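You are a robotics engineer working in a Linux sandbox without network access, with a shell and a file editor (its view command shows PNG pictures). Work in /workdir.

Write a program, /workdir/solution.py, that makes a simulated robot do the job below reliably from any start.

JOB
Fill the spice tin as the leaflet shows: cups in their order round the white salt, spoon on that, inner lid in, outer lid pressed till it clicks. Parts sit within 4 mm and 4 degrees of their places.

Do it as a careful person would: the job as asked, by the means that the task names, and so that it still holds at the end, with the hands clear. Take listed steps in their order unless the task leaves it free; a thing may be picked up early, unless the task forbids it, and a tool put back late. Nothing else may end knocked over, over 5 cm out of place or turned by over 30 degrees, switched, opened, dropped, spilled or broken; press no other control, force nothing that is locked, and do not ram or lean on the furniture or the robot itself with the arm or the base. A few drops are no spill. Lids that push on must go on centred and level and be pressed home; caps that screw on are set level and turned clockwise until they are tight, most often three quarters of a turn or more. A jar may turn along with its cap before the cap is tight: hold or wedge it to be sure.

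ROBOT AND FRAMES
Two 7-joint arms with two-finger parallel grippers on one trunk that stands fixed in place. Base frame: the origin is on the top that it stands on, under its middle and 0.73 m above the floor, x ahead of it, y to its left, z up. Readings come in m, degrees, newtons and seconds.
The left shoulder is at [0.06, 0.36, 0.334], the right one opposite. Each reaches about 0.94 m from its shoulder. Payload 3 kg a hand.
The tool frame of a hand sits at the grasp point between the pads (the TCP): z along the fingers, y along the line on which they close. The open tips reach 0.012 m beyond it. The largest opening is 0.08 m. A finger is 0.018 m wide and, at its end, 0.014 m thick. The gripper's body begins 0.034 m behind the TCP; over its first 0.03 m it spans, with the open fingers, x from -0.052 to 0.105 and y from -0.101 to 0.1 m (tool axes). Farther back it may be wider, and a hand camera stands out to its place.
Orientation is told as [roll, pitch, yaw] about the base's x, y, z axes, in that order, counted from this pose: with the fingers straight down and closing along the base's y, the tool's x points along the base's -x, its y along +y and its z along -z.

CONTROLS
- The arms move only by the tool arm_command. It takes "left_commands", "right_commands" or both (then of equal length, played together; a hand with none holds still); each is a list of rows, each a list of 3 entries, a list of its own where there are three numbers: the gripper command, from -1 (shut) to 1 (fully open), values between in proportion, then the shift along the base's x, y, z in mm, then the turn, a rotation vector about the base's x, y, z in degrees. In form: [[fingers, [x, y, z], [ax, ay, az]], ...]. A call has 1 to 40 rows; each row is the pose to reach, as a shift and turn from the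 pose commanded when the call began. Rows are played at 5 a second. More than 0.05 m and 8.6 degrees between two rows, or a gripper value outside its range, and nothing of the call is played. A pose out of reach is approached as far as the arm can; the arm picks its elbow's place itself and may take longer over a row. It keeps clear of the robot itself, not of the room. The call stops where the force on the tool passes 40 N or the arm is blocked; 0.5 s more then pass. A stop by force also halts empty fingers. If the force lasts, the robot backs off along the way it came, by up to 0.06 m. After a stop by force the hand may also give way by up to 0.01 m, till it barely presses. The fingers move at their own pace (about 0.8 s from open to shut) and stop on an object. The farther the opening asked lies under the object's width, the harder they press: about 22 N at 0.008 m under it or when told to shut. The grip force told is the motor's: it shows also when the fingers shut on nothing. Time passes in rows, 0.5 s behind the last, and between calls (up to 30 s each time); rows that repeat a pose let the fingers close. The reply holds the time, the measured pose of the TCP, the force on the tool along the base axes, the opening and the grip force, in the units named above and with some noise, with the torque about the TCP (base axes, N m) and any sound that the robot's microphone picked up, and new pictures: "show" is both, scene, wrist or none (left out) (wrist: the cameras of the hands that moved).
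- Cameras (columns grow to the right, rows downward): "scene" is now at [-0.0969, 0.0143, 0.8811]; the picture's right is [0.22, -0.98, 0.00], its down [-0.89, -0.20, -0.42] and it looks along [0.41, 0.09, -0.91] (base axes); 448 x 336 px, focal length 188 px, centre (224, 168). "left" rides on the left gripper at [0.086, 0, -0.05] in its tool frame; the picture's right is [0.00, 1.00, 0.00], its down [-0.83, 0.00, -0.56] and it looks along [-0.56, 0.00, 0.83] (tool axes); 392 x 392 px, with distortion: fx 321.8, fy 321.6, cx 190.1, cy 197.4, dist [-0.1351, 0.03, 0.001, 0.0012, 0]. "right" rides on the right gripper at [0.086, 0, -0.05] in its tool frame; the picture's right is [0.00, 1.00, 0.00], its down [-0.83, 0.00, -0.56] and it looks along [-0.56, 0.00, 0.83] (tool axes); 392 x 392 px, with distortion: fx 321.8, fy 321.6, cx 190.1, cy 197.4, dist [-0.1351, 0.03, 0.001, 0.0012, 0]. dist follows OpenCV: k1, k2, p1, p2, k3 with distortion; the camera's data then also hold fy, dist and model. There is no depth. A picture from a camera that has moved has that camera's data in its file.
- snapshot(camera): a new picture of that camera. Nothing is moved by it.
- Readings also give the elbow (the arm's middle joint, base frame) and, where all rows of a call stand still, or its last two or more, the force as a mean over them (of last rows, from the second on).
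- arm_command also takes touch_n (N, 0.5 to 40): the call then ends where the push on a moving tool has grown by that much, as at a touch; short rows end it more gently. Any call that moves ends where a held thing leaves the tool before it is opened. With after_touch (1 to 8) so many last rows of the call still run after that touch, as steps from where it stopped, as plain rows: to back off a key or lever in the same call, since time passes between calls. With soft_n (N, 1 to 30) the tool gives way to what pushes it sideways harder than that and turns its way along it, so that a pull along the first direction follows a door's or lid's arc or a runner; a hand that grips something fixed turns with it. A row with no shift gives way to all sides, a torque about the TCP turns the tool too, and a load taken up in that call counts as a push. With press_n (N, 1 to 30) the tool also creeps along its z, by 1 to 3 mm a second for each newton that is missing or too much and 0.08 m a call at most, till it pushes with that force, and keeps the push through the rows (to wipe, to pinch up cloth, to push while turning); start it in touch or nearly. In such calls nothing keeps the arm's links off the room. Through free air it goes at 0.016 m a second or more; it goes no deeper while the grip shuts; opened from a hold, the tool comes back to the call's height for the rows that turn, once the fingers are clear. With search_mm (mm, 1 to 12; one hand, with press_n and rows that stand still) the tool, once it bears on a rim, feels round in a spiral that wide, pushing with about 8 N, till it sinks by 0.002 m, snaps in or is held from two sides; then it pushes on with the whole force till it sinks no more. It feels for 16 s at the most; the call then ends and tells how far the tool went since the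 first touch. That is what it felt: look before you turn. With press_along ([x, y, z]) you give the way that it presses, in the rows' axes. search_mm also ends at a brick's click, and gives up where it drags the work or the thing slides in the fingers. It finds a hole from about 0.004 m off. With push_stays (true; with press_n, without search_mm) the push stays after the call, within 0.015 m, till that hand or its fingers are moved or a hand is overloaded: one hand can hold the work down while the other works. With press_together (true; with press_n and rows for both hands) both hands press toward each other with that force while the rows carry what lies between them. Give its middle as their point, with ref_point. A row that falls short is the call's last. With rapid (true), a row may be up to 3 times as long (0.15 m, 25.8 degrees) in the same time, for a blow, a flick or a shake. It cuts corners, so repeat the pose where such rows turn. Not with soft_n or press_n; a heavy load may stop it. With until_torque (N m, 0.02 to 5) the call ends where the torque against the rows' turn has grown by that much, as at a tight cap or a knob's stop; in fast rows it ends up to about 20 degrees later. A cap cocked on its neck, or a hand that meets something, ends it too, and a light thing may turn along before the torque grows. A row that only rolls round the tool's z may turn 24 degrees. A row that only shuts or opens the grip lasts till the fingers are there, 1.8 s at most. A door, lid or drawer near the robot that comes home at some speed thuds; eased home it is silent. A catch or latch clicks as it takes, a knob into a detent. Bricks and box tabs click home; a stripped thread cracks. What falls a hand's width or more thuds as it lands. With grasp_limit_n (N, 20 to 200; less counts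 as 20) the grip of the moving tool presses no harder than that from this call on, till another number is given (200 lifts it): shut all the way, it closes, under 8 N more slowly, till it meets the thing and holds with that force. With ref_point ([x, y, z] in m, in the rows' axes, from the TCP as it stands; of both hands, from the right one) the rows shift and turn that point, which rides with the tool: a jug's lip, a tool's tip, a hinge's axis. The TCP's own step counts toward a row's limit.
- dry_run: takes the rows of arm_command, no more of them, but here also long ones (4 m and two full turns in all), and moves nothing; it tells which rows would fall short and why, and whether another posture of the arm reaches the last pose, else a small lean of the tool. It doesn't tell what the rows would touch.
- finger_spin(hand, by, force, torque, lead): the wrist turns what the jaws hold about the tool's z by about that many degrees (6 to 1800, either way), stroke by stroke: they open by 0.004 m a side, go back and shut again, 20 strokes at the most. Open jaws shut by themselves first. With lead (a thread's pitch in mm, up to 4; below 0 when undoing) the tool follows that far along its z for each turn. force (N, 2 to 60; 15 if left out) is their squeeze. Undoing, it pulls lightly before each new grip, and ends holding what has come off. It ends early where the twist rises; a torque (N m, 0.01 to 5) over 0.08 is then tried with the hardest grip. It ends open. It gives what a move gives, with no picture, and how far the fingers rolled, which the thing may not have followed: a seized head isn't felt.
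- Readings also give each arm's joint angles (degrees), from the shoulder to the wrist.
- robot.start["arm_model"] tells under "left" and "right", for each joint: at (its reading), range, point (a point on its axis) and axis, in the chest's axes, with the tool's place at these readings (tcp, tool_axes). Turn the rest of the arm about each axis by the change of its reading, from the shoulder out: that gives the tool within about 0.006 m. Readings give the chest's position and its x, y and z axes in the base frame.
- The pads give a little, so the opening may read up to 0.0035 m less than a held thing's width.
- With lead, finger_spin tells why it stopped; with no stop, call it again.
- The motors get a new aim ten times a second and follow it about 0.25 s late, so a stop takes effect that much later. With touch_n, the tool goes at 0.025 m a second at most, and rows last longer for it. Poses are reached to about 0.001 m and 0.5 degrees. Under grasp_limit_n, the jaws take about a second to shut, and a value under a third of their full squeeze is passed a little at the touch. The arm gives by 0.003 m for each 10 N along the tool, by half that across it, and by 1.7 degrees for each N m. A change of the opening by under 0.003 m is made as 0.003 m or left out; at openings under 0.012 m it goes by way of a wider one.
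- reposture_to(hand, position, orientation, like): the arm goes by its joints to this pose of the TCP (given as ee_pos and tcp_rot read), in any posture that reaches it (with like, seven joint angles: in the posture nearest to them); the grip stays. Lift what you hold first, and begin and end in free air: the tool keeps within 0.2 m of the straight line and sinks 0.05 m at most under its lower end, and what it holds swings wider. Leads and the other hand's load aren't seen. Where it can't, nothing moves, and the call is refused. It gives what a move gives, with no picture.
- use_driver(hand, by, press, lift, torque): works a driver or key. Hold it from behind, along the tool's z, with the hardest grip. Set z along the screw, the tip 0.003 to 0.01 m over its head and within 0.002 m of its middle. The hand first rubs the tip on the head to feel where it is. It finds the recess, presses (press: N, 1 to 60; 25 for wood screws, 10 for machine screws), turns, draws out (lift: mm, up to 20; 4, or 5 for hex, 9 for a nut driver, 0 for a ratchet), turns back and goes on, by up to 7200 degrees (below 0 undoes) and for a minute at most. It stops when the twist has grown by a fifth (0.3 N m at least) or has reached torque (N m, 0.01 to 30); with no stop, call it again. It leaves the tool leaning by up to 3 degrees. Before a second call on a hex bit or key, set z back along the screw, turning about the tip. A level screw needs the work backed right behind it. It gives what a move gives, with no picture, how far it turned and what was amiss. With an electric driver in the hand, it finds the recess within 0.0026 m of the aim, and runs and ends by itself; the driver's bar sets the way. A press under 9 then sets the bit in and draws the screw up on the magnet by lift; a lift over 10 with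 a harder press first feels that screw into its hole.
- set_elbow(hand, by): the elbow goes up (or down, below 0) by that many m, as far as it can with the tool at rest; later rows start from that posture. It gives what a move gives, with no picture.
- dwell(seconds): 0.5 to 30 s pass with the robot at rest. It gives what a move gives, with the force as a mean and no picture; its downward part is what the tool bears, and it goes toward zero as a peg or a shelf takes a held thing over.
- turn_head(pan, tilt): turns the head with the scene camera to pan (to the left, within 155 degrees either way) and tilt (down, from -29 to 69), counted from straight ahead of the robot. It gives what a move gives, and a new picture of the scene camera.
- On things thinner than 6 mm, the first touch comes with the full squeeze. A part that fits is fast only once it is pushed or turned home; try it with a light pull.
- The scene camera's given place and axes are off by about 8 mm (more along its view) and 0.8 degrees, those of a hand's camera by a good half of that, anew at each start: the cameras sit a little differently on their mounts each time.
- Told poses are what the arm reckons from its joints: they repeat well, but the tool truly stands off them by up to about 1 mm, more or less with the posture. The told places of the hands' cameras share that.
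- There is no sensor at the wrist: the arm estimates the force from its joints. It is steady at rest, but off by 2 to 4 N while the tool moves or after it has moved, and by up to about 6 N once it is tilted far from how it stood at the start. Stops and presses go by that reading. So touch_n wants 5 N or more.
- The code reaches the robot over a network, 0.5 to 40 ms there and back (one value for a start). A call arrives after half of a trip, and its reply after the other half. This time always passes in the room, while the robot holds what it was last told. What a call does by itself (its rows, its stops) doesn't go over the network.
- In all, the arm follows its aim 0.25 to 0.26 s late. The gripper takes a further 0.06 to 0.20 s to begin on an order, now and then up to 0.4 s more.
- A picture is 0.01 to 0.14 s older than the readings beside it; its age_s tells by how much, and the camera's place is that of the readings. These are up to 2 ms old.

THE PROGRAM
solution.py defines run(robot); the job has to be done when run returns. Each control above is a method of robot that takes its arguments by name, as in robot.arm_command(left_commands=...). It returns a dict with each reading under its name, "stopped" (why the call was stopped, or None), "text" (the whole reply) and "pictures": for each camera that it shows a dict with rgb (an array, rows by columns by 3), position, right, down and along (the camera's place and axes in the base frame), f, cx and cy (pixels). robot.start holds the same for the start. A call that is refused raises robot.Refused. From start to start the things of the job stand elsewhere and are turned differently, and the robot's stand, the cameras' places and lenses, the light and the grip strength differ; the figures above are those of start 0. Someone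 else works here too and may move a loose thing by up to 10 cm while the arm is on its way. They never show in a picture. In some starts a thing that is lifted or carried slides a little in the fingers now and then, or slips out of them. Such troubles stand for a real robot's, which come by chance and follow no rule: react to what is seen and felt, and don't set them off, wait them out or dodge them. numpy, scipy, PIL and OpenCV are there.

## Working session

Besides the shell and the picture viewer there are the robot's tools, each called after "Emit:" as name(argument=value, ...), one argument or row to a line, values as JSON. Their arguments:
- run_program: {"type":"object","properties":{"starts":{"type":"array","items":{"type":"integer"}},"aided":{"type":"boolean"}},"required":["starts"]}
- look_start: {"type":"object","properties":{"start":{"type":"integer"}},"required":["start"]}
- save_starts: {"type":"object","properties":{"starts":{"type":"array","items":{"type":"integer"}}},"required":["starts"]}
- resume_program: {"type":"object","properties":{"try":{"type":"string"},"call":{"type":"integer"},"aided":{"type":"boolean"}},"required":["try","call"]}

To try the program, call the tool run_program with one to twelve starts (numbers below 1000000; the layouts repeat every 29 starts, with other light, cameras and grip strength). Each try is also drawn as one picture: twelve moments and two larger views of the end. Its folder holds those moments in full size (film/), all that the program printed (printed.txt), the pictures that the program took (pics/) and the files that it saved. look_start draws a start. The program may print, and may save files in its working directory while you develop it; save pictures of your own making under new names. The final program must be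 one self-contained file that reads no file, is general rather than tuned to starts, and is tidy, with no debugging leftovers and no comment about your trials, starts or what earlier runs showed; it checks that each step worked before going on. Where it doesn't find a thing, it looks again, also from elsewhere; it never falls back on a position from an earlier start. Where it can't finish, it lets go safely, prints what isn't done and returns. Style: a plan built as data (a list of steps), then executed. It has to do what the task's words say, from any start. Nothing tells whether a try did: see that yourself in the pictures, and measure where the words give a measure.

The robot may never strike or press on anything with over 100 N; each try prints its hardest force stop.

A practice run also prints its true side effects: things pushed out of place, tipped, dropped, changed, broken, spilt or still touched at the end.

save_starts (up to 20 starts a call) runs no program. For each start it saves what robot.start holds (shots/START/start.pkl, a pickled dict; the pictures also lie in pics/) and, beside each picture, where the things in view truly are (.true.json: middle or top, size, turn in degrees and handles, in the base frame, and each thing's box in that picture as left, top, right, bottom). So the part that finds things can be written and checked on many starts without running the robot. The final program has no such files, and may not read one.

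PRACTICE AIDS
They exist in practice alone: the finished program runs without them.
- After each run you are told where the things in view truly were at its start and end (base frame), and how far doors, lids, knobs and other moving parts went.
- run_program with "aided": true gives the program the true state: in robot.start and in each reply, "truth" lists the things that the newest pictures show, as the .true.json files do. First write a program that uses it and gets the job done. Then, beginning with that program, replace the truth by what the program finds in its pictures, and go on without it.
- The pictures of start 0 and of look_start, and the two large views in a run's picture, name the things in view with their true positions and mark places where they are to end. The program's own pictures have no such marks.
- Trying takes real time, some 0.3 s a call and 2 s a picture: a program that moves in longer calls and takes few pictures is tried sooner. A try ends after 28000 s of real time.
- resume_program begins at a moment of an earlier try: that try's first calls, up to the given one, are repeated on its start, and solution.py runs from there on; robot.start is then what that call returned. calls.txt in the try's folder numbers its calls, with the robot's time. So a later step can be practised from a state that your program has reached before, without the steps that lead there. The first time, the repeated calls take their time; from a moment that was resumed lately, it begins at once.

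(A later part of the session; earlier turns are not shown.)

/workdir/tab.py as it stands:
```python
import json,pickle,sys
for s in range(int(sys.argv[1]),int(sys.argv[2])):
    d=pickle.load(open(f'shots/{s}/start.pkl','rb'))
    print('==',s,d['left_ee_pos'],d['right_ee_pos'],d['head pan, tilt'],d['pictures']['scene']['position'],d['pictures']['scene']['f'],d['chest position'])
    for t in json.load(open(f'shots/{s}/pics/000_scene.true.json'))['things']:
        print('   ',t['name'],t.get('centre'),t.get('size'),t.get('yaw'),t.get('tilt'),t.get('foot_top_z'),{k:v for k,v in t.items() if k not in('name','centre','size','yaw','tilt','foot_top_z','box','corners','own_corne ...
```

View /tmp/m.png

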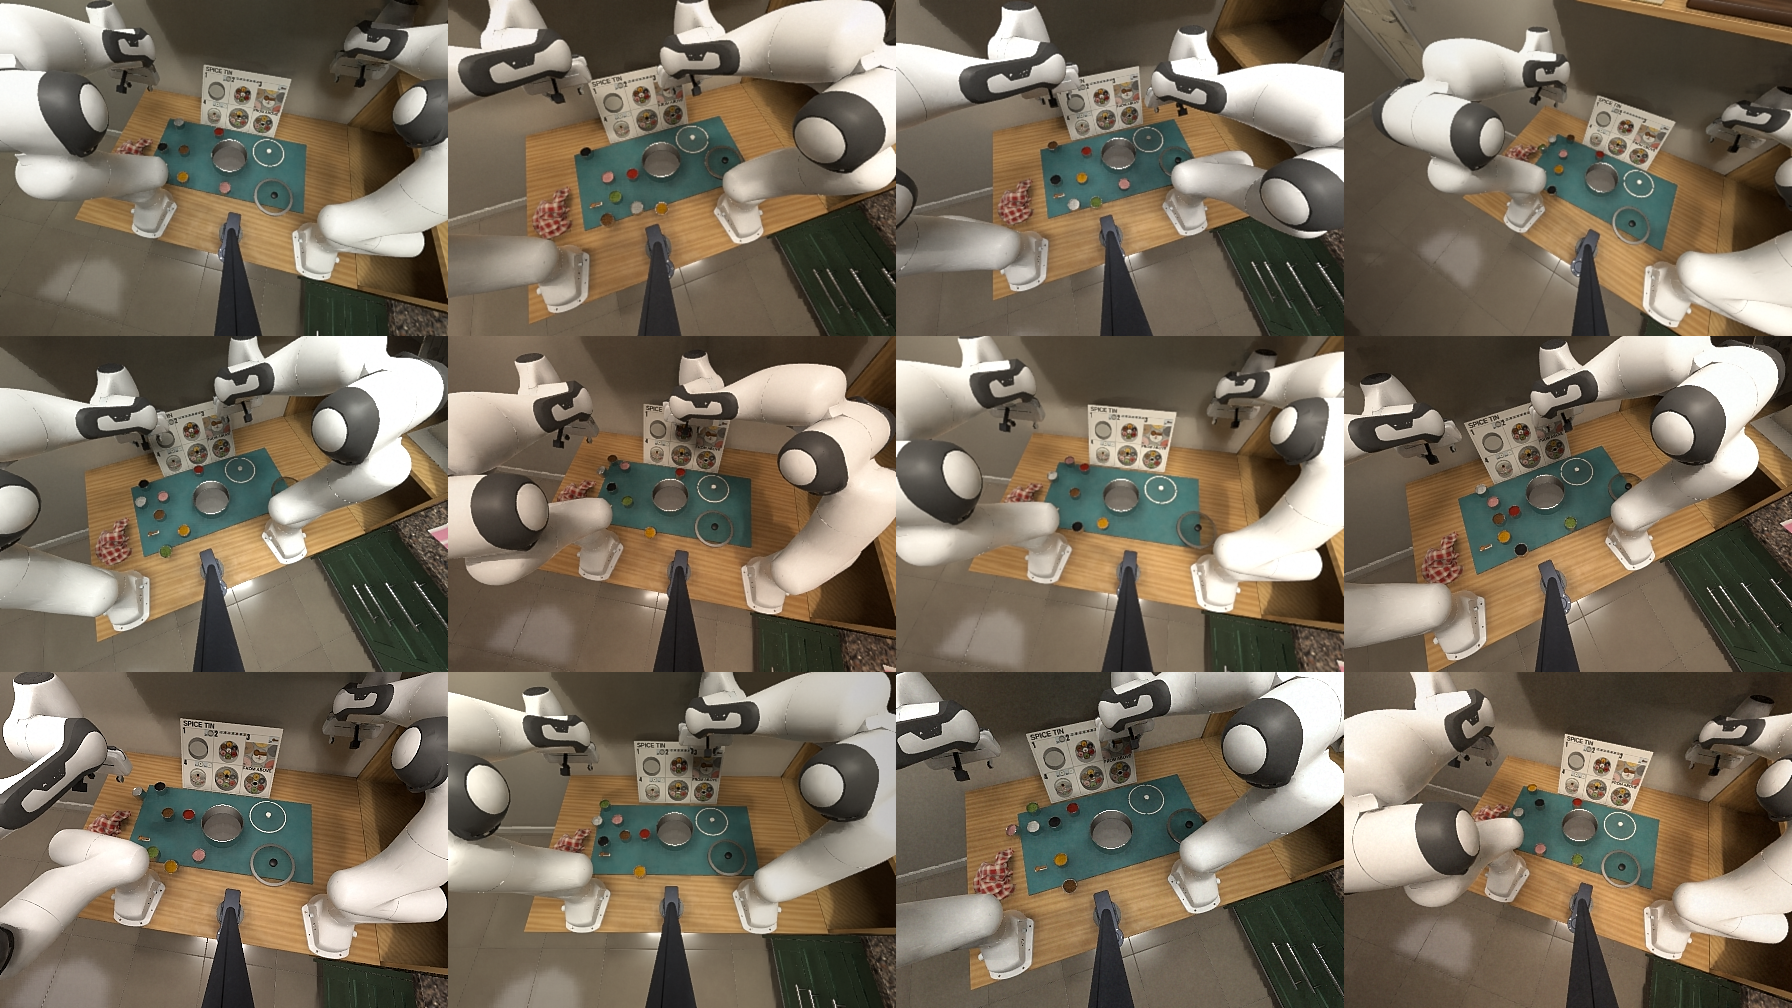

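View /tmp/m1.png

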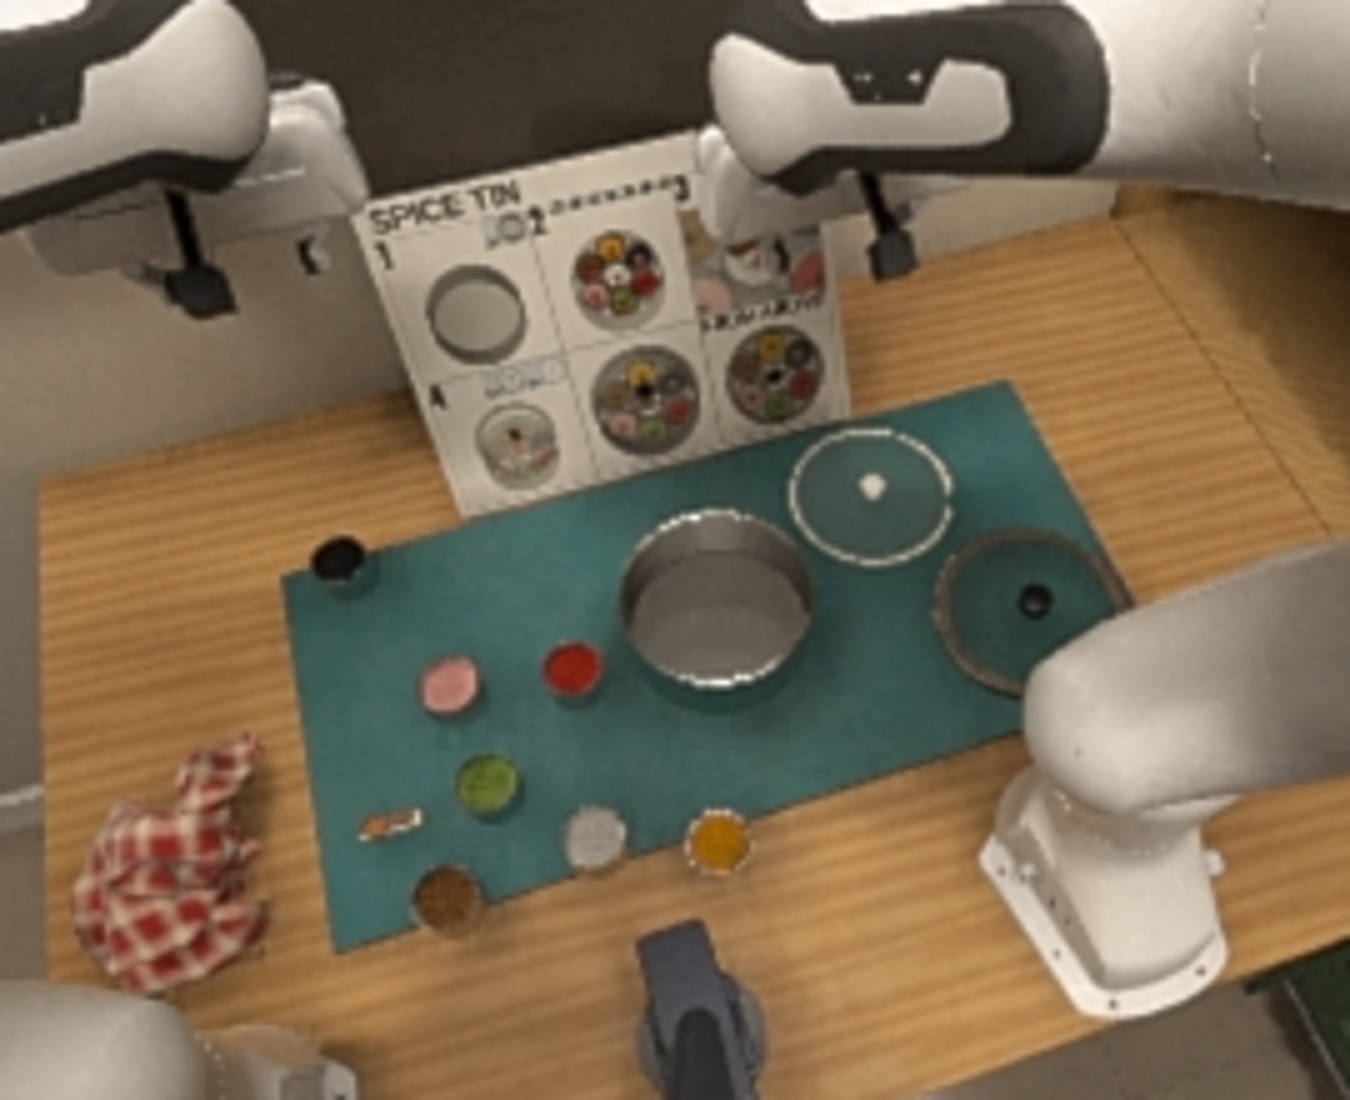

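```bash
cd /workdir; python3 tab.py 9 29 | sed 's/\[0.054, 0.054, 0.038\]//; s/ {}//' | grep -v towel
```

```text
== 9 [0.52, 0.3865, 0.2815] [0.5719, -0.1253, 0.3228] [-0.3, 64.3] [-9.390e-02 -3.000e-04  8.824e-01] 196.8 [0.0001, -0.0, 0.3339]
    spice tin [0.348, -0.013, 0.047] [0.175, 0.175, 0.07] -92.0 0 [0.012, 0.082]
    salt cup [0.404, 0.369, 0.031]  58.0 0 [0.012, 0.05]
    turmeric cup [0.149, 0.141, 0.031]  52.0 0 [0.012, 0.05]
    nigella cup [0.294, 0.321, 0.031]  180.0 0 [0.012, 0.05]
    chilli cup [0.335, 0.13, 0.031]  -41.0 0 [0.012, 0.05]
    fennel cup [0.507, 0.348, 0.031]  -72.0 0 [0.012, 0.05]
    rock salt cup [0.414, 0.271, 0.031]  17.0 0 [0.012, 0.05]
    cumin cup [0.327, 0.224, 0.031]  -90.0 0 [0.012, 0.05]
    inner lid [0.427, -0.204, 0.023] [0.164, 0.164, 0.021] -90.0 0 [0.012, 0.033]
    glass-topped lid [0.229, -0.259, 0.031] [0.183, 0.183, 0.037] -2.0 0 [0.012, 0.049]
    spice tin leaflet [0.642, -0.033, 0.133] [0.42, 0.193, 0.265] -91.0 0 [0.0, 0.265]
    teal styling board [0.336, -0.011, 0.006] [0.78, 0.38, 0.012] -90.0 0 [0.0, 0.012]
== 10 [0.5173, 0.2736, 0.3312] [0.5375, -0.2328, 0.2835] [-16.9, 65.2] [-0.098  -0.0188  0.8813] 223.5 [0.0001, 0.0, 0.334]
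    spice tin [0.31, -0.107, 0.047] [0.175, 0.175, 0.07] 174.0 0 [0.012, 0.082]
    salt cup [0.431, 0.2, 0.031]  -90.0 0 [0.012, 0.05]
    turmeric cup [0.254, 0.118, 0.031]  128.0 0 [0.012, 0.05]
    nigella cup [0.427, 0.111, 0.031]  107.0 0 [0.012, 0.05]
    chilli cup [0.473, 0.023, 0.031]  -86.0 0 [0.012, 0.05]
    fennel cup [0.528, 0.191, 0.031]  -171.0 0 [0.012, 0.05]
    rock salt cup [0.446, 0.288, 0.026]  170.0 19 [-0.002, 0.054]
    cumin cup [0.148, 0.106, 0.027]  42.0 22 [-0.005, 0.059]
    spice spoon [0.251, 0.205, 0.025] [0.044, 0.02, 0.01] -90.0 0 [0.02, 0.03]
    inner lid [0.443, -0.312, 0.023] [0.164, 0.164, 0.021] -90.0 0 [0.012, 0.033]
    glass-topped lid [0.251, -0.434, 0.031] [0.183, 0.183, 0.037] 90.0 0 [0.012, 0.049]
    spice tin leaflet [0.652, -0.096, 0.133] [0.42, 0.193, 0.265] -90.0 0 [0.0, 0.265]
    teal styling board [0.351, -0.12, 0.006] [0.78, 0.38, 0.012] -90.0 0 [0.0, 0.012]
== 11 [0.342, 0.5206, 0.3562] [0.6944, -0.3605, 0.241] [17.0, 65.3] [-0.0981  0.0189  0.8811] 186.5 [0.0001, 0.0, 0.3339]
    spice tin [0.344, 0.105, 0.047] [0.175, 0.175, 0.07] -90.0 0 [0.012, 0.082]
    salt cup [0.338, 0.432, 0.031]  168.0 0 [0.012, 0.05]
    turmeric cup [0.51, 0.425, 0.031]  15.0 0 [0.012, 0.05]
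    nigella cup [0.426, 0.348, 0.031]  54.0 0 [0.012, 0.05]
    chilli cup [0.49, 0.159, 0.031]  -150.0 0 [0.012, 0.05]
    fennel cup [0.182, 0.07, 0.031]  -170.0 0 [0.012, 0.05]
    rock salt cup [0.182, 0.252, 0.031]  -163.0 0 [0.012, 0.05]
    spice spoon [0.249, 0.43, 0.025] [0.044, 0.02, 0.01] -88.0 0 [0.02, 0.03]
    inner lid [0.437, -0.088, 0.023] [0.164, 0.164, 0.021] -90.0 0 [0.012, 0.033]
    glass-topped lid [0.208, -0.134, 0.031] [0.183, 0.183, 0.037] 39.0 0 [0.012, 0.049]
== 12 [0.5989, 0.2986, 0.3644] [0.4818, -0.2519, 0.3039] [-7.0, 64.3] [-0.0944 -0.008   0.8823] 187.4 [0.0001, -0.0001, 0.334]
    spice tin [0.341, -0.119, 0.047] [0.175, 0.175, 0.07] -90.0 0 [0.012, 0.082]
    salt cup [0.488, 0.164, 0.031]  15.0 0 [0.012, 0.05]
    turmeric cup [0.208, -0.088, 0.031]  11.0 0 [0.012, 0.05]
    nigella cup [0.351, 0.192, 0.031]  -70.0 0 [0.012, 0.05]
    chilli cup [0.406, 0.078, 0.031]  43.0 0 [0.012, 0.05]
    fennel cup [0.206, 0.027, 0.031]  -121.0 0 [0.012, 0.05]
    rock salt cup [0.456, 0.288, 0.026]  4.0 20 [-0.001, 0.054]
    cumin cup [0.158, 0.166, 0.031]  -10.0 0 [0.012, 0.05]
    inner lid [0.438, -0.31, 0.023] [0.164, 0.164, 0.021] -90.0 0 [0.012, 0.033]
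    glass-topped lid [0.234, -0.323, 0.031] [0.183, 0.183, 0.037] -174.0 0 [0.012, 0.049]
    spice tin leaflet [0.646, -0.12, 0.133] [0.42, 0.193, 0.265] -90.0 0 [0.0, 0.265]
    teal styling board [0.346, -0.119, 0.006] [0.78, 0.38, 0.012] -90.0 0 [0.0, 0.012]
== 13 [0.3912, 0.5462, 0.2949] [0.6944, -0.3602, 0.2942] [10.8, 65.3] [-0.0965  0.012   0.8812] 208.7 [-0.0, 0.0001, 0.3339]
    spice tin [0.346, 0.08, 0.047] [0.175, 0.175, 0.07] -90.0 0 [0.012, 0.082]
    salt cup [0.186, 0.341, 0.031]  112.0 0 [0.012, 0.05]
    turmeric cup [0.147, 0.121, 0.027]  -43.0 22 [-0.005, 0.059]
    nigella cup [0.455, 0.435, 0.031]  -41.0 0 [0.012, 0.05]
    chilli cup [0.346, 0.224, 0.031]  87.0 0 [0.012, 0.05]
    fennel cup [0.213, 0.237, 0.031]  -177.0 0 [0.012, 0.05]
    rock salt cup [0.455, 0.32, 0.031]  62.0 0 [0.012, 0.05]
    cumin cup [0.282, 0.31, 0.031]  -6.0 0 [0.012, 0.05]
    inner lid [0.433, -0.144, 0.023] [0.164, 0.164, 0.021] 75.0 0 [0.012, 0.033]
    glass-topped lid [0.203, -0.164, 0.031] [0.183, 0.183, 0.037] 1.0 0 [0.012, 0.049]
== 14 [0.4457, 0.4888, 0.2765] [0.6946, -0.3601, 0.2769] [-0.6, 65.2] [-9.520e-02 -7.000e-04  8.813e-01] 186.3 [0.0, -0.0, 0.3339]
    spice tin [0.353, 0.042, 0.047] [0.175, 0.175, 0.07] -173.0 0 [0.012, 0.082]
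    salt cup [0.515, 0.329, 0.031]  127.0 0 [0.012, 0.05]
    turmeric cup [0.448, 0.434, 0.027]  -38.0 22 [-0.005, 0.059]
    nigella cup [0.167, 0.214, 0.031]  177.0 0 [0.012, 0.05]
    chilli cup [0.382, 0.228, 0.031]  42.0 0 [0.012, 0.05]
    fennel cup [0.198, 0.11, 0.031]  -110.0 0 [0.012, 0.05]
    rock salt cup [0.382, 0.322, 0.031]  -77.0 0 [0.012, 0.05]
    cumin cup [0.175, 0.297, 0.031]  93.0 0 [0.012, 0.05]
    inner lid [0.443, -0.162, 0.023] [0.164, 0.164, 0.021] -90.0 0 [0.012, 0.033]
    glass-topped lid [0.2, -0.182, 0.031] [0.183, 0.183, 0.037] -100.0 0 [0.012, 0.049]
== 15 [0.4638, 0.3042, 0.2936] [0.6945, -0.3602, 0.2933] [6.1, 64.9] [-0.0951  0.007   0.8817] 173.1 [-0.0002, -0.0, 0.334]
    spice tin [0.34, -0.011, 0.047] [0.175, 0.175, 0.07] -89.0 0 [0.012, 0.082]
    salt cup [0.163, 0.281, 0.031]  -75.0 0 [0.012, 0.05]
    turmeric cup [0.143, 0.041, 0.028]  11.0 24 [-0.003, 0.058]
    nigella cup [0.337, 0.256, 0.031]  162.0 0 [0.012, 0.05]
    chilli cup [0.332, 0.146, 0.031]  -159.0 0 [0.012, 0.05]
    fennel cup [0.162, 0.136, 0.031]  -148.0 0 [0.012, 0.05]
    rock salt cup [0.479, 0.229, 0.031]  20.0 0 [0.012, 0.05]
    cumin cup [0.444, 0.396, 0.026]  -90.0 20 [-0.001, 0.054]
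    inner lid [0.439, -0.202, 0.023] [0.164, 0.164, 0.021] -89.0 0 [0.012, 0.033]
    glass-topped lid [0.263, -0.297, 0.031] [0.183, 0.183, 0.037] -89.0 0 [0.012, 0.049]
    spice tin leaflet [0.646, -0.02, 0.133] [0.42, 0.193, 0.265] -90.0 0 [0.0, 0.265]
    teal styling board [0.345, -0.011, 0.006] [0.78, 0.38, 0.012] -89.0 0 [0.0, 0.012]
== 16 [0.5022, 0.1101, 0.3569] [0.4586, -0.25, 0.3339] [-19.1, 64.7] [-0.0981 -0.0215  0.8818] 206.5 [0.0001, 0.0001, 0.3339]
    spice tin [0.333, -0.14, 0.047] [0.175, 0.175, 0.07] -91.0 0 [0.012, 0.082]
    salt cup [0.221, 0.107, 0.031]  -105.0 0 [0.012, 0.05]
    turmeric cup [0.139, -0.025, 0.028]  49.0 25 [-0.006, 0.061]
    nigella cup [0.353, 0.208, 0.031]  -104.0 0 [0.012, 0.05]
    chilli cup [0.448, 0.05, 0.031]  175.0 0 [0.012, 0.05]
    fennel cup [0.161, -0.156, 0.031]  29.0 0 [0.012, 0.05]
    rock salt cup [0.475, 0.266, 0.026]  155.0 19 [-0.004, 0.055]
    cumin cup [0.494, 0.151, 0.031]  126.0 0 [0.012, 0.05]
    spice spoon [0.243, 0.187, 0.025] [0.044, 0.02, 0.01] -91.0 0 [0.02, 0.03]
    inner lid [0.426, -0.333, 0.023] [0.164, 0.164, 0.021] -91.0 0 [0.012, 0.033]
    glass-topped lid [0.217, -0.515, 0.029] [0.183, 0.183, 0.037] 84.0 6 [-0.002, 0.059]
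    spice tin leaflet [0.646, -0.12, 0.133] [0.42, 0.193, 0.265] -90.0 0 [0.0, 0.265]
    teal styling board [0.338, -0.14, 0.006] [0.78, 0.38, 0.012] -91.0 0 [0.0, 0.012]
== 17 [0.4678, 0.5191, 0.286] [0.6945, -0.3603, 0.2853] [8.9, 66.2] [-0.0974  0.0098  0.8801] 208.4 [0.0001, -0.0001, 0.3338]
    spice tin [0.337, 0.047, 0.047] [0.175, 0.175, 0.07] -91.0 0 [0.012, 0.082]
    salt cup [0.143, 0.238, 0.027]  -54.0 23 [-0.005, 0.059]
    turmeric cup [0.265, 0.206, 0.031]  -89.0 0 [0.012, 0.05]
    nigella cup [0.187, 0.338, 0.031]  5.0 0 [0.012, 0.05]
    chilli cup [0.368, 0.184, 0.031]  122.0 0 [0.012, 0.05]
    fennel cup [0.246, 0.283, 0.031]  -91.0 0 [0.012, 0.05]
    rock salt cup [0.385, 0.287, 0.031]  -125.0 0 [0.012, 0.05]
    cumin cup [0.18, 0.156, 0.031]  97.0 0 [0.012, 0.05]
    inner lid [0.431, -0.147, 0.023] [0.164, 0.164, 0.021] -91.0 0 [0.012, 0.033]
    glass-topped lid [0.252, -0.237, 0.031] [0.183, 0.183, 0.037] -91.0 0 [0.012, 0.049]
    spice tin leaflet [0.646, 0.03, 0.133] [0.42, 0.193, 0.265] -90.0 0 [0.0, 0.265]
== 18 [0.481, 0.4247, 0.2968] [0.6939, -0.3605, 0.2966] [10.3, 64.6] [-0.0954  0.0118  0.8819] 232.1 [-0.0001, 0.0001, 0.3339]
    spice tin [0.335, 0.064, 0.047] [0.175, 0.175, 0.07] -91.0 0 [0.012, 0.082]
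    salt cup [0.425, 0.425, 0.031]  -92.0 0 [0.012, 0.05]
    turmeric cup [0.16, 0.056, 0.031]  145.0 0 [0.012, 0.05]
    nigella cup [0.328, 0.409, 0.031]  76.0 0 [0.012, 0.05]
    chilli cup [0.468, 0.109, 0.031]  0.0 0 [0.012, 0.05]
    fennel cup [0.52, 0.366, 0.031]  130.0 0 [0.012, 0.05]
    rock salt cup [0.256, 0.26, 0.031]  -119.0 0 [0.012, 0.05]
    cumin cup [0.176, 0.299, 0.031]  -73.0 0 [0.012, 0.05]
    inner lid [0.428, -0.131, 0.023] [0.164, 0.164, 0.021] -91.0 0 [0.012, 0.033]
    glass-topped lid [0.217, -0.201, 0.031] [0.183, 0.183, 0.037] -167.0 0 [0.012, 0.049]
    spice tin leaflet [0.646, 0.08, 0.133] [0.42, 0.193, 0.265] -90.0 0 [0.0, 0.265]
== 19 [0.4815, 0.2387, 0.3455] [0.6399, -0.1837, 0.3131] [3.2, 63.9] [-0.0935  0.0037  0.8828] 209.1 [0.0001, -0.0001, 0.334]
    spice tin [0.44, -0.009, 0.047] [0.175, 0.175, 0.07] 91.0 0 [0.012, 0.082]
    salt cup [0.427, 0.316, 0.031]  -91.0 0 [0.012, 0.05]
    turmeric cup [0.183, 0.11, 0.031]  69.0 0 [0.012, 0.05]
    nigella cup [0.323, 0.323, 0.031]  159.0 0 [0.012, 0.05]
    chilli cup [0.411, 0.146, 0.031]  -164.0 0 [0.012, 0.05]
    fennel cup [0.192, 0.23, 0.031]  -161.0 0 [0.012, 0.05]
    rock salt cup [0.214, -0.016, 0.031]  161.0 0 [0.012, 0.05]
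    cumin cup [0.503, 0.338, 0.031]  -95.0 0 [0.012, 0.05]
    inner lid [0.434, -0.196, 0.023] [0.164, 0.164, 0.021] -91.0 0 [0.012, 0.033]
    glass-topped lid [0.256, -0.287, 0.031] [0.183, 0.183, 0.037] -91.0 0 [0.012, 0.049]
    spice tin leaflet [0.646, -0.02, 0.133] [0.42, 0.193, 0.265] -90.0 0 [0.0, 0.265]
    teal styling board [0.344, -0.003, 0.006] [0.78, 0.38, 0.012] -91.0 0 [0.0, 0.012]
== 20 [0.6326, 0.2018, 0.3584] [0.4745, -0.2712, 0.3023] [-16.5, 60.6] [-0.0918 -0.0203  0.8868] 170.6 [0.0, 0.0001, 0.3339]
    spice tin [0.408, -0.097, 0.047] [0.175, 0.175, 0.07] -2.0 0 [0.012, 0.082]
    salt cup [0.149, 0.172, 0.028]  -79.0 26 [-0.003, 0.059]
    turmeric cup [0.145, 0.018, 0.027]  150.0 22 [-0.004, 0.058]
    nigella cup [0.432, 0.284, 0.027]  -66.0 23 [-0.004, 0.058]
    chilli cup [0.352, 0.099, 0.031]  54.0 0 [0.012, 0.05]
    fennel cup [0.425, 0.193, 0.031]  -103.0 0 [0.012, 0.05]
    rock salt cup [0.509, 0.188, 0.031]  146.0 0 [0.012, 0.05]
    cumin cup [0.204, -0.071, 0.031]  -41.0 0 [0.012, 0.05]
    inner lid [0.438, -0.311, 0.023] [0.164, 0.164, 0.021] -91.0 0 [0.012, 0.033]
    glass-topped lid [0.26, -0.402, 0.031] [0.183, 0.183, 0.037] -91.0 0 [0.012, 0.049]
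    spice tin leaflet [0.646, -0.12, 0.133] [0.42, 0.193, 0.265] -90.0 0 [0.0, 0.265]
    teal styling board [0.347, -0.118, 0.006] [0.78, 0.38, 0.012] -91.0 0 [0.0, 0.012]
== 21 [0.4497, 0.5073, 0.3647] [0.6944, -0.3604, 0.2406] [1.2, 64.7] [-0.0945  0.0013  0.8818] 193.9 [0.0001, -0.0001, 0.3339]
    spice tin [0.346, 0.03, 0.047] [0.175, 0.175, 0.07] -90.0 0 [0.012, 0.082]
    salt cup [0.188, 0.344, 0.031]  -78.0 0 [0.012, 0.05]
    turmeric cup [0.501, 0.282, 0.031]  -98.0 0 [0.012, 0.05]
    nigella cup [0.299, 0.183, 0.031]  136.0 0 [0.012, 0.05]
    chilli cup [0.409, 0.188, 0.031]  166.0 0 [0.012, 0.05]
    fennel cup [0.147, 0.166, 0.027]  120.0 21 [-0.004, 0.058]
    rock salt cup [0.431, 0.265, 0.031]  -90.0 0 [0.012, 0.05]
    cumin cup [0.312, 0.373, 0.031]  -147.0 0 [0.012, 0.05]
    inner lid [0.443, -0.162, 0.023] [0.164, 0.164, 0.021] -90.0 0 [0.012, 0.033]
    glass-topped lid [0.203, -0.216, 0.031] [0.183, 0.183, 0.037] -88.0 0 [0.012, 0.049]
    spice tin leaflet [0.646, 0.03, 0.133] [0.42, 0.193, 0.265] -90.0 0 [0.0, 0.265]
== 22 [0.4217, 0.5235, 0.3443] [0.6944, -0.3597, 0.2407] [17.7, 66.6] [-0.1002  0.0191  0.8797] 178.6 [0.0001, -0.0, 0.3341]
    spice tin [0.346, 0.08, 0.047] [0.175, 0.175, 0.07] -90.0 0 [0.012, 0.082]
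    salt cup [0.389, 0.452, 0.031]  -171.0 0 [0.012, 0.05]
    turmeric cup [0.15, 0.041, 0.028]  -154.0 25 [-0.005, 0.06]
    nigella cup [0.149, 0.177, 0.028]  -19.0 24 [-0.004, 0.059]
    chilli cup [0.406, 0.227, 0.031]  176.0 0 [0.012, 0.05]
    rock salt cup [0.313, 0.335, 0.031]  -13.0 0 [0.012, 0.05]
    cumin cup [0.205, 0.309, 0.031]  -168.0 0 [0.012, 0.05]
    inner lid [0.443, -0.112, 0.023] [0.164, 0.164, 0.021] -90.0 0 [0.012, 0.033]
    glass-topped lid [0.234, -0.19, 0.031] [0.183, 0.183, 0.037] 175.0 0 [0.012, 0.049]
== 23 [0.5347, 0.3976, 0.3425] [0.6944, -0.3599, 0.2406] [5.4, 63.8] [-0.0934  0.0063  0.8829] 206.8 [-0.0001, -0.0001, 0.3341]
    spice tin [0.332, 0.003, 0.047] [0.175, 0.175, 0.07] 4.0 0 [0.012, 0.082]
    salt cup [0.511, 0.27, 0.031]  118.0 0 [0.012, 0.05]
    turmeric cup [0.187, 0.147, 0.031]  24.0 0 [0.012, 0.05]
    nigella cup [0.17, 0.286, 0.031]  18.0 0 [0.012, 0.05]
    chilli cup [0.389, 0.144, 0.031]  86.0 0 [0.012, 0.05]
    fennel cup [0.165, 0.0, 0.031]  -22.0 0 [0.012, 0.05]
    rock salt cup [0.379, 0.337, 0.031]  -120.0 0 [0.012, 0.05]
    cumin cup [0.335, 0.246, 0.031]  -61.0 0 [0.012, 0.05]
    inner lid [0.443, -0.212, 0.023] [0.164, 0.164, 0.021] -90.0 0 [0.012, 0.033]
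    glass-topped lid [0.235, -0.225, 0.031] [0.183, 0.183, 0.037] -84.0 0 [0.012, 0.049]
    spice tin leaflet [0.646, -0.02, 0.133] [0.42, 0.193, 0.265] -90.0 0 [0.0, 0.265]
== 24 [0.5579, 0.1376, 0.3241] [0.4336, -0.3121, 0.2743] [-18.0, 64.2] [-0.0969 -0.0205  0.8825] 218.3 [0.0001, 0.0, 0.334]
    spice tin [0.346, -0.12, 0.047] [0.175, 0.175, 0.07] -90.0 0 [0.012, 0.082]
    salt cup [0.418, 0.223, 0.031]  66.0 0 [0.012, 0.05]
    turmeric cup [0.174, 0.005, 0.031]  -10.0 0 [0.012, 0.05]
    nigella cup [0.341, 0.2, 0.031]  -90.0 0 [0.012, 0.05]
    chilli cup [0.473, 0.036, 0.031]  132.0 0 [0.012, 0.05]
    fennel cup [0.21, 0.117, 0.031]  -1.0 0 [0.012, 0.05]
    rock salt cup [0.453, 0.121, 0.031]  -22.0 0 [0.012, 0.05]
    cumin cup [0.168, 0.188, 0.031]  -8.0 0 [0.012, 0.05]
    spice spoon [0.251, 0.205, 0.025] [0.044, 0.02, 0.01] -90.0 0 [0.02, 0.03]
    inner lid [0.439, -0.331, 0.023] [0.164, 0.164, 0.021] 92.0 0 [0.012, 0.033]
    glass-topped lid [0.229, -0.495, 0.028] [0.183, 0.183, 0.037] 9.0 6 [-0.004, 0.06]
    spice tin leaflet [0.646, -0.12, 0.133] [0.42, 0.193, 0.265] -90.0 0 [0.0, 0.265]
    teal styling board [0.351, -0.12, 0.006] [0.78, 0.38, 0.012] -90.0 0 [0.0, 0.012]
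== 25 [0.4201, 0.4275, 0.3659] [0.6298, 0.0012, 0.3317] [6.2, 65.2] [-0.0955  0.007   0.8812] 210.3 [-0.0, -0.0, 0.3341]
    spice tin [0.346, 0.08, 0.047] [0.175, 0.175, 0.07] -90.0 0 [0.012, 0.082]
    salt cup [0.339, 0.326, 0.031]  15.0 0 [0.012, 0.05]
    turmeric cup [0.205, 0.109, 0.031]  18.0 0 [0.012, 0.05]
    nigella cup [0.513, 0.367, 0.031]  143.0 0 [0.012, 0.05]
    chilli cup [0.441, 0.23, 0.031]  -90.0 0 [0.012, 0.05]
    fennel cup [0.239, 0.278, 0.031]  -143.0 0 [0.012, 0.05]
    rock salt cup [0.431, 0.315, 0.031]  -90.0 0 [0.012, 0.05]
    inner lid [0.443, -0.112, 0.023] [0.164, 0.164, 0.021] -90.0 0 [0.012, 0.033]
    glass-topped lid [0.205, -0.193, 0.031] [0.183, 0.183, 0.037] -79.0 0 [0.012, 0.049]
    spice tin leaflet [0.646, 0.08, 0.133] [0.42, 0.193, 0.265] -90.0 0 [0.0, 0.265]
    teal styling board [0.351, 0.08, 0.006] [0.78, 0.38, 0.012] -90.0 0 [0.0, 0.012]
== 26 [0.4906, 0.4424, 0.2873] [0.5986, -0.0976, 0.31] [-11.7, 60.4] [-0.0901 -0.0145  0.887 ] 193.5 [-0.0002, 0.0, 0.3339]
    spice tin [0.34, -0.003, 0.047] [0.175, 0.175, 0.07] -89.0 0 [0.012, 0.082]
    salt cup [0.423, 0.352, 0.031]  99.0 0 [0.012, 0.05]
    turmeric cup [0.504, 0.297, 0.031]  133.0 0 [0.012, 0.05]
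    nigella cup [0.172, 0.241, 0.031]  22.0 0 [0.012, 0.05]
    chilli cup [0.477, 0.083, 0.031]  160.0 0 [0.012, 0.05]
    fennel cup [0.201, 0.016, 0.031]  134.0 0 [0.012, 0.05]
    rock salt cup [0.423, 0.232, 0.031]  -89.0 0 [0.012, 0.05]
    cumin cup [0.333, 0.232, 0.031]  -89.0 0 [0.012, 0.05]
    inner lid [0.439, -0.194, 0.023] [0.164, 0.164, 0.021] -89.0 0 [0.012, 0.033]
    glass-topped lid [0.222, -0.313, 0.031] [0.183, 0.183, 0.037] -9.0 0 [0.012, 0.049]
    spice tin leaflet [0.65, 0.024, 0.133] [0.42, 0.193, 0.265] -90.0 0 [0.0, 0.265]
    teal styling board [0.345, -0.003, 0.006] [0.78, 0.38, 0.012] -89.0 0 [0.0, 0.012]
== 27 [0.53, 0.431, 0.3465] [0.6601, -0.0603, 0.3492] [-6.6, 64.9] [-0.0952 -0.0076  0.8817] 180.4 [-0.0, -0.0, 0.3339]
    spice tin [0.346, -0.02, 0.047] [0.175, 0.175, 0.07] -90.0 0 [0.012, 0.082]
    salt cup [0.168, 0.153, 0.031]  -141.0 0 [0.012, 0.05]
    turmeric cup [0.172, 0.248, 0.031]  109.0 0 [0.012, 0.05]
    nigella cup [0.518, 0.259, 0.031]  117.0 0 [0.012, 0.05]
    chilli cup [0.482, 0.039, 0.031]  -166.0 0 [0.012, 0.05]
    fennel cup [0.174, -0.082, 0.031]  -117.0 0 [0.012, 0.05]
    rock salt cup [0.424, 0.247, 0.031]  11.0 0 [0.012, 0.05]
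    cumin cup [0.424, 0.351, 0.031]  -150.0 0 [0.012, 0.05]
    inner lid [0.443, -0.212, 0.023] [0.164, 0.164, 0.021] -90.0 0 [0.012, 0.033]
    glass-topped lid [0.225, -0.248, 0.031] [0.183, 0.183, 0.037] -6.0 0 [0.012, 0.049]
    spice tin leaflet [0.649, -0.037, 0.133] [0.42, 0.193, 0.265] -90.0 0 [0.0, 0.265]
== 28 [0.5253, 0.2362, 0.369] [0.6335, -0.174, 0.2905] [-5.7, 61.5] [-0.0904 -0.0069  0.8857] 171.7 [-0.0001, -0.0001, 0.3342]
    spice tin [0.346, -0.02, 0.047] [0.175, 0.175, 0.07] -90.0 0 [0.012, 0.082]
    salt cup [0.481, 0.32, 0.031]  153.0 0 [0.012, 0.05]
    turmeric cup [0.174, -0.026, 0.031]  -65.0 0 [0.012, 0.05]
    nigella cup [0.348, 0.322, 0.031]  -131.0 0 [0.012, 0.05]
    chilli cup [0.483, 0.063, 0.031]  -68.0 0 [0.012, 0.05]
    fennel cup [0.151, 0.172, 0.028]  -28.0 27 [-0.005, 0.061]
    rock salt cup [0.426, 0.232, 0.031]  -62.0 0 [0.012, 0.05]
    cumin cup [0.179, 0.291, 0.031]  -92.0 0 [0.012, 0.05]
    inner lid [0.443, -0.212, 0.023] [0.164, 0.164, 0.021] -90.0 0 [0.012, 0.033]
    glass-topped lid [0.228, -0.331, 0.031] [0.183, 0.183, 0.037] 177.0 0 [0.012, 0.049]
    spice tin leaflet [0.646, -0.02, 0.133] [0.42, 0.193, 0.265] -90.0 0 [0.0, 0.265]
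    teal styling board [0.351, -0.02, 0.006] [0.78, 0.38, 0.012] -90.0 0 [0.0, 0.012]
```

```bash
cd /workdir; cat > /tmp/lf.py <<'E'
import pickle,json,numpy as np,cv2
from PIL import Image
out=[]
for s in range(29):
    d=pickle.load(open(f'shots/{s}/start.pkl','rb'));p=d['pictures']['scene']
    T={t['name']:t for t in json.load(open(f'shots/{s}/pics/000_scene.true.json'))['things']}
    y0=T['inner lid']['centre'][1]+0.192 if 'inner lid' in T else 0
    y0=0.08 if y0>0 else -0.12
    W,H=300,210
    u,v=np.meshgrid(np.linspace(.23,-.23,W),np.linspace(1.05,-.05,H))
    P=np.stack([0.552+0.19*v,y0+u,0.265*v],-1)-p['position']
    z=P@p['along'];x=P@p['right']/z*p['f']+p['cx'];y=P@p['down']/z*p['f']+p['cy']
    out.append(cv2.remap(p['rgb'],x.astype('f4'),y.astype('f4'),cv2.INTER_CUBIC))
out.append(out[0]*0)
Image.fromarray(np.vstack([np.hstack(out[i*6:i*6+6]) for i in range(5)])).save('/tmp/m.png')
E
python3 /tmp/lf.py
```

```text
(no output)
```

View /tmp/m.png

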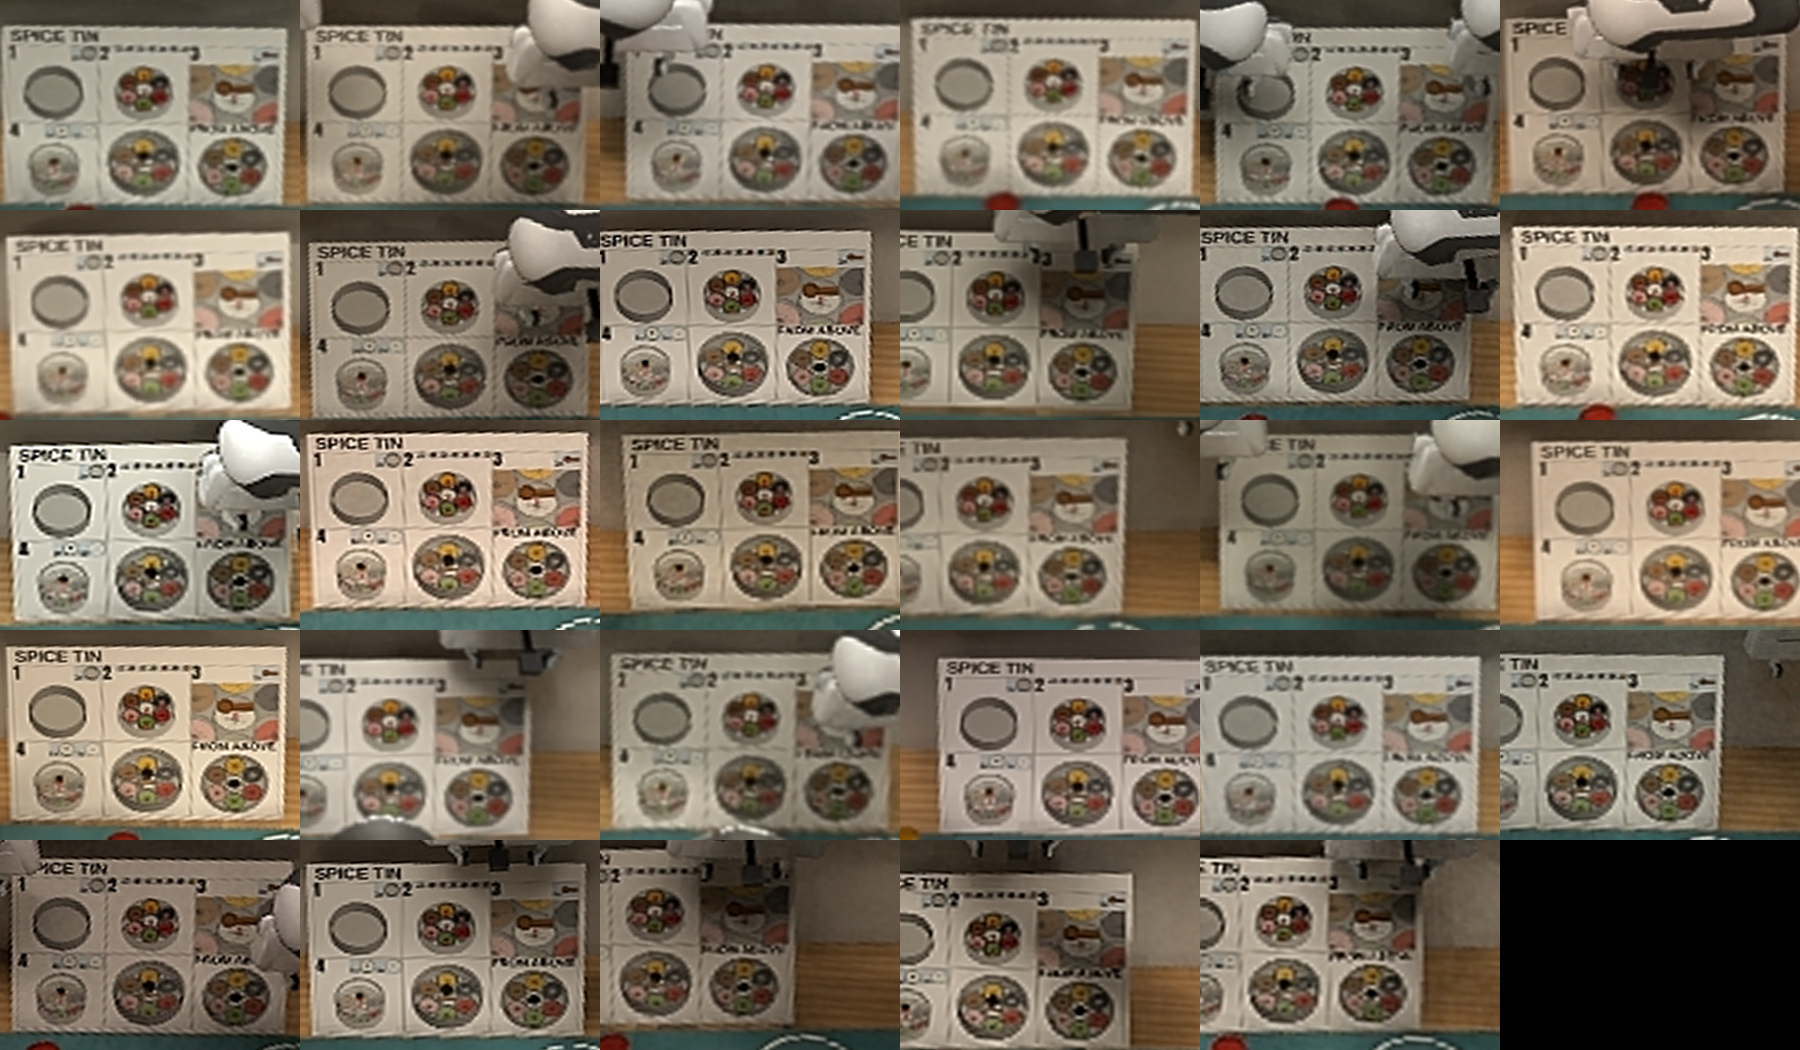

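```bash
cd /workdir; cat > lib0.py <<'E'
import numpy as np
from scipy.spatial.transform import Rotation as Rot
R0=np.diag([-1.,1,-1])
def rot(r,p,y): return Rot.from_euler('xyz',[r,p,y],degrees=True)
class Bot:
    def __init__(s,robot):
        s.r=robot; s.st=robot.start; s.g={'left':1.0,'right':1.0}
    def pos(s,h): return np.array(s.st[h+'_ee_pos'])
    def rot(s,h): return rot(*s.st[h+'_tcp_rot'])
    def move(s,h,p=None,R=None,g=None,step=0.03,hold=0,**kw):
        p0,Ra=s.pos(h),s.rot(h)
        p=p0 if p is None else np.array(p,float); R=Ra if R is None else R
        if g is not None: s.g[h]=g
        d=(p-p0)*1000; rv=(R*Ra.inv()).as_rotvec(degrees=True)
        n=int(max(1,np.ceil(np.linalg.norm(d)/1000/step),np.ceil(np.linalg.norm(rv)/7)))
        rows=[[s.g[h],(d*k/n).tolist(),(rv*k/n).tolist()] for k in range(1,n+1)]
        rows+= [rows[-1]]*hold
        s.st=s.r.arm_command(**{h+'_commands':rows},**kw)
        print(h,'->',np.round(p,4),'got',s.st[h+'_ee_pos'],s.st[h+'_tcp_rot'],'F',s.st[h+'_force'],'open',s.st[h+'_opening'],s.st[h+'_grip_force'],s.st['stopped'])
        return s.st
    def cam(s,h,target,dist,R):
        M=R.as_matrix()@R0
        c=np.array(target)-dist*(M@np.array([-0.56,0,0.83]))
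        s.move(h,c-M@np.array([0.086,0,-0.05]),R,hold=2)
        return s.r.snapshot(camera=h)
E
cat lib0.py > solution.py; cat >> solution.py <<'E'
def run(robot):
    b=Bot(robot)
    b.move('right',[0.4,-0.5,0.35])
    b.move('left',[0.45,0.0,0.35])
    for v in (0.66,0.27):
        for u in (0.135,0,-0.135):
            r=b.cam('left',[0.552+0.19*v,-0.122+u,0.265*v],0.17,rot(0,-20,0))
    print(r)
    b.move('left',[0.35,-0.12,0.25],rot(0,0,0))
    b.cam('left',[0.346,-0.12,0.05],0.25,rot(0,0,0))
    b.cam('left',[0.346,-0.12,0.05],0.28,rot(0,34,0))
    b.move('left',[0.3,0.1,0.25],rot(0,0,0))
    b.cam('left',[0.351,0.129,0.04],0.17,rot(0,0,0))
    b.move('left',[0.3,0.2,0.25],rot(0,0,0))
    b.cam('left',[0.251,0.205,0.025],0.15,rot(0,0,0))
    b.cam('left',[0.251,0.205,0.025],0.17,rot(0,34,0))
    b.move('left',[0.35,0.4,0.3],rot(0,0,0))
    b.cam('right',[0.443,-0.312,0.02],0.22,rot(0,0,0))
    b.cam('right',[0.443,-0.312,0.02],0.14,rot(0,0,0))
    b.move('right',[0.35,-0.4,0.2])
    b.cam('right',[0.266,-0.405,0.03],0.25,rot(0,0,0))
    b.cam('right',[0.266,-0.405,0.04],0.15,rot(0,0,0))
    b.move('right',[0.35,-0.4,0.25])
E
```

```text
(no output)
```

Emit:
run_program(
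  starts=[1],
  aided=true,
)

```text
start 1: the program ran to its end; ended at 45 s after 38 calls; force stops 0; side effects: none; picture: runs/004_start1/film.png
truly, at the start (base frame, m): spice tin middle [0.346, -0.12, 0.047], turned -90.0 degrees; salt cup middle [0.176, 0.04, 0.031], turned -25.0 degrees; turmeric cup middle [0.146, -0.057, 0.027], turned -114.0 degrees; nigella cup middle [0.513, 0.203, 0.031], turned 75.0 degrees; chilli cup middle [0.332, 0.021, 0.031], turned 78.0 degrees; fennel cup middle [0.251, 0.115, 0.031], turned -90.0 degrees; rock salt cup middle [0.351, 0.129, 0.031], turned 165.0 degrees; cumin cup middle [0.166, 0.166, 0.031], turned -37.0 degrees; spice spoon middle [0.251, 0.205, 0.025], turned -90.0 degrees; inner lid middle [0.443, -0.312, 0.023], turned -90.0 degrees; glass-topped lid middle [0.266, -0.405, 0.031], turned -90.0 degrees; spice tin leaflet middle [0.648, -0.122, 0.133], turned -90.0 degrees; teal styling board middle [0.351, -0.12, 0.006], turned -90.0 degrees
truly, at the end (base frame, m): spice tin middle [0.346, -0.12, 0.047], turned -90.0 degrees; salt cup middle [0.176, 0.04, 0.031], turned -25.0 degrees; turmeric cup middle [0.146, -0.057, 0.027], turned -114.0 degrees; nigella cup middle [0.513, 0.203, 0.031], turned 75.0 degrees; chilli cup middle [0.332, 0.021, 0.031], turned 78.0 degrees; fennel cup middle [0.251, 0.115, 0.031], turned -90.0 degrees; rock salt cup middle [0.351, 0.129, 0.031], turned 165.0 degrees; cumin cup middle [0.166, 0.166, 0.031], turned -37.0 degrees; spice spoon middle [0.251, 0.205, 0.025], turned -90.0 degrees; inner lid middle [0.443, -0.312, 0.023], turned -90.0 degrees; glass-topped lid middle [0.266, -0.405, 0.031], turned -90.0 degrees; red towel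 middle [0.271, 0.378, 0.025], its own corners [[0.364, 0.306, 0.001], [0.257, 0.398, 0.001], [0.221, 0.312, 0.001], [0.352, 0.422, 0.001]], 21% lying open; spoon rest middle [0.251, 0.205, 0.016], turned -90.0 degrees; teal styling board middle [0.351, -0.12, 0.006], turned -90.0 degrees; spice tin leaflet middle [0.648, -0.122, 0.133], turned -90.0 degrees
        [ 53,  83,  78]],

       [[ 52,  83,  79],
        [ 53,  84,  80],
        [ 51,  81,  77],
        ...,
        [ 53,  83,  78],
        [ 49,  80,  76],
        [ 53,  83,  81]],

       ...,

       [[ 65,  64,  54],
        [ 66,  63,  55],
        [ 69,  65,  55],
        ...,
        [ 74,  68,  58],
        [ 32,  29,  20],
        [ 50,  46,  37]],

       [[ 63,  61,  53],
        [ 64,  61,  53],
        [ 67,  64,  56],
        ...,
        [108, 102,  92],
        [ 39,  36,  28],
        [ 33,  31,  25]],

       [[ 65,  66,  56],
        [ 63,  63,  54],
        [ 66,  65,  55],
        ...,
        [138, 135, 122],
        [ 58,  56,  47],
        [ 28,  27,  21]]], shape=(392, 392, 3), dtype=uint8)}}}
left -> [ 0.35 -0.12  0.25] got [0.3497, -0.1197, 0.2499] [-0.2, -0.4, -0.2] F [-0.8, 0.4, -0.5] open 0.0799 0.0 None
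left -> [ 0.292  -0.12    0.2075] got [0.292, -0.1202, 0.2075] [0.0, 0.2, -0.2] F [-1.4, 1.6, -0.2] open 0.0799 0.1 None
left -> [ 0.3893 -0.12    0.2408] got [0.3899, -0.1209, 0.2408] [0.4, 34.2, 0.0] F [0.5, 0.9, 0.7] open 0.0799 0.1 None
left -> [0.3  0.1  0.25] got [0.2992, 0.1002, 0.2494] [-0.2, 0.0, 0.3] F [0.2, 0.9, 0.7] open 0.0799 0.0 None
left -> [0.3418 0.129  0.1311] got [0.3419, 0.1288, 0.1317] [-0.1, -0.2, -0.2] F [-0.1, 1.0, -0.8] open 0.0799 0.0 None
left -> [0.3  0.2  0.25] got [0.2999, 0.201, 0.2498] [0.0, -0.1, -0.2] F [-0.2, -0.3, 0.8] open 0.0799 0.0 None
left -> [0.253  0.205  0.0995] got [0.2649, 0.203, 0.1312] [0.4, 0.2, 0.4] F [-0.6, 0.7, -0.4] open 0.0799 0.1 None
left -> [0.2943 0.205  0.1057] got [0.2723, 0.2027, 0.1247] [0.1, 9.3, 0.1] F [0.0, 0.0, -1.1] open 0.0799 0.0 None
left -> [0.35 0.4  0.3 ] got [0.3499, 0.4008, 0.3002] [0.0, 0.2, -0.2] F [0.4, -0.1, 0.5] open 0.0799 0.0 None
right -> [ 0.4058 -0.312   0.1526] got [0.4055, -0.312, 0.1526] [0.0, 0.0, 0.0] F [0.0, -0.6, 1.9] open 0.0799 0.0 None
right -> [ 0.4506 -0.312   0.0862] got [0.4509, -0.3119, 0.0862] [0.0, 0.0, -0.1] F [-0.8, -0.3, 0.8] open 0.0799 0.1 None
right -> [ 0.35 -0.4   0.2 ] got [0.3494, -0.3998, 0.2004] [0.1, -0.2, 0.0] F [0.6, 0.9, 0.0] open 0.0799 0.1 None
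right -> [ 0.212  -0.405   0.1875] got [0.3154, -0.4011, 0.1969] [0.0, 0.0, -0.1] F [0.4, -0.4, -0.2] open 0.0799 0.1 None
right -> [ 0.268  -0.405   0.1145] got [0.3155, -0.4012, 0.1972] [0.0, 0.0, -0.1] F [0.5, -0.4, -0.1] open 0.0799 0.0 None
right -> [ 0.35 -0.4   0.25] got [0.3499, -0.3998, 0.2498] [0.0, 0.0, 0.0] F [0.4, -0.7, 1.4] open 0.0799 0.1 None
```

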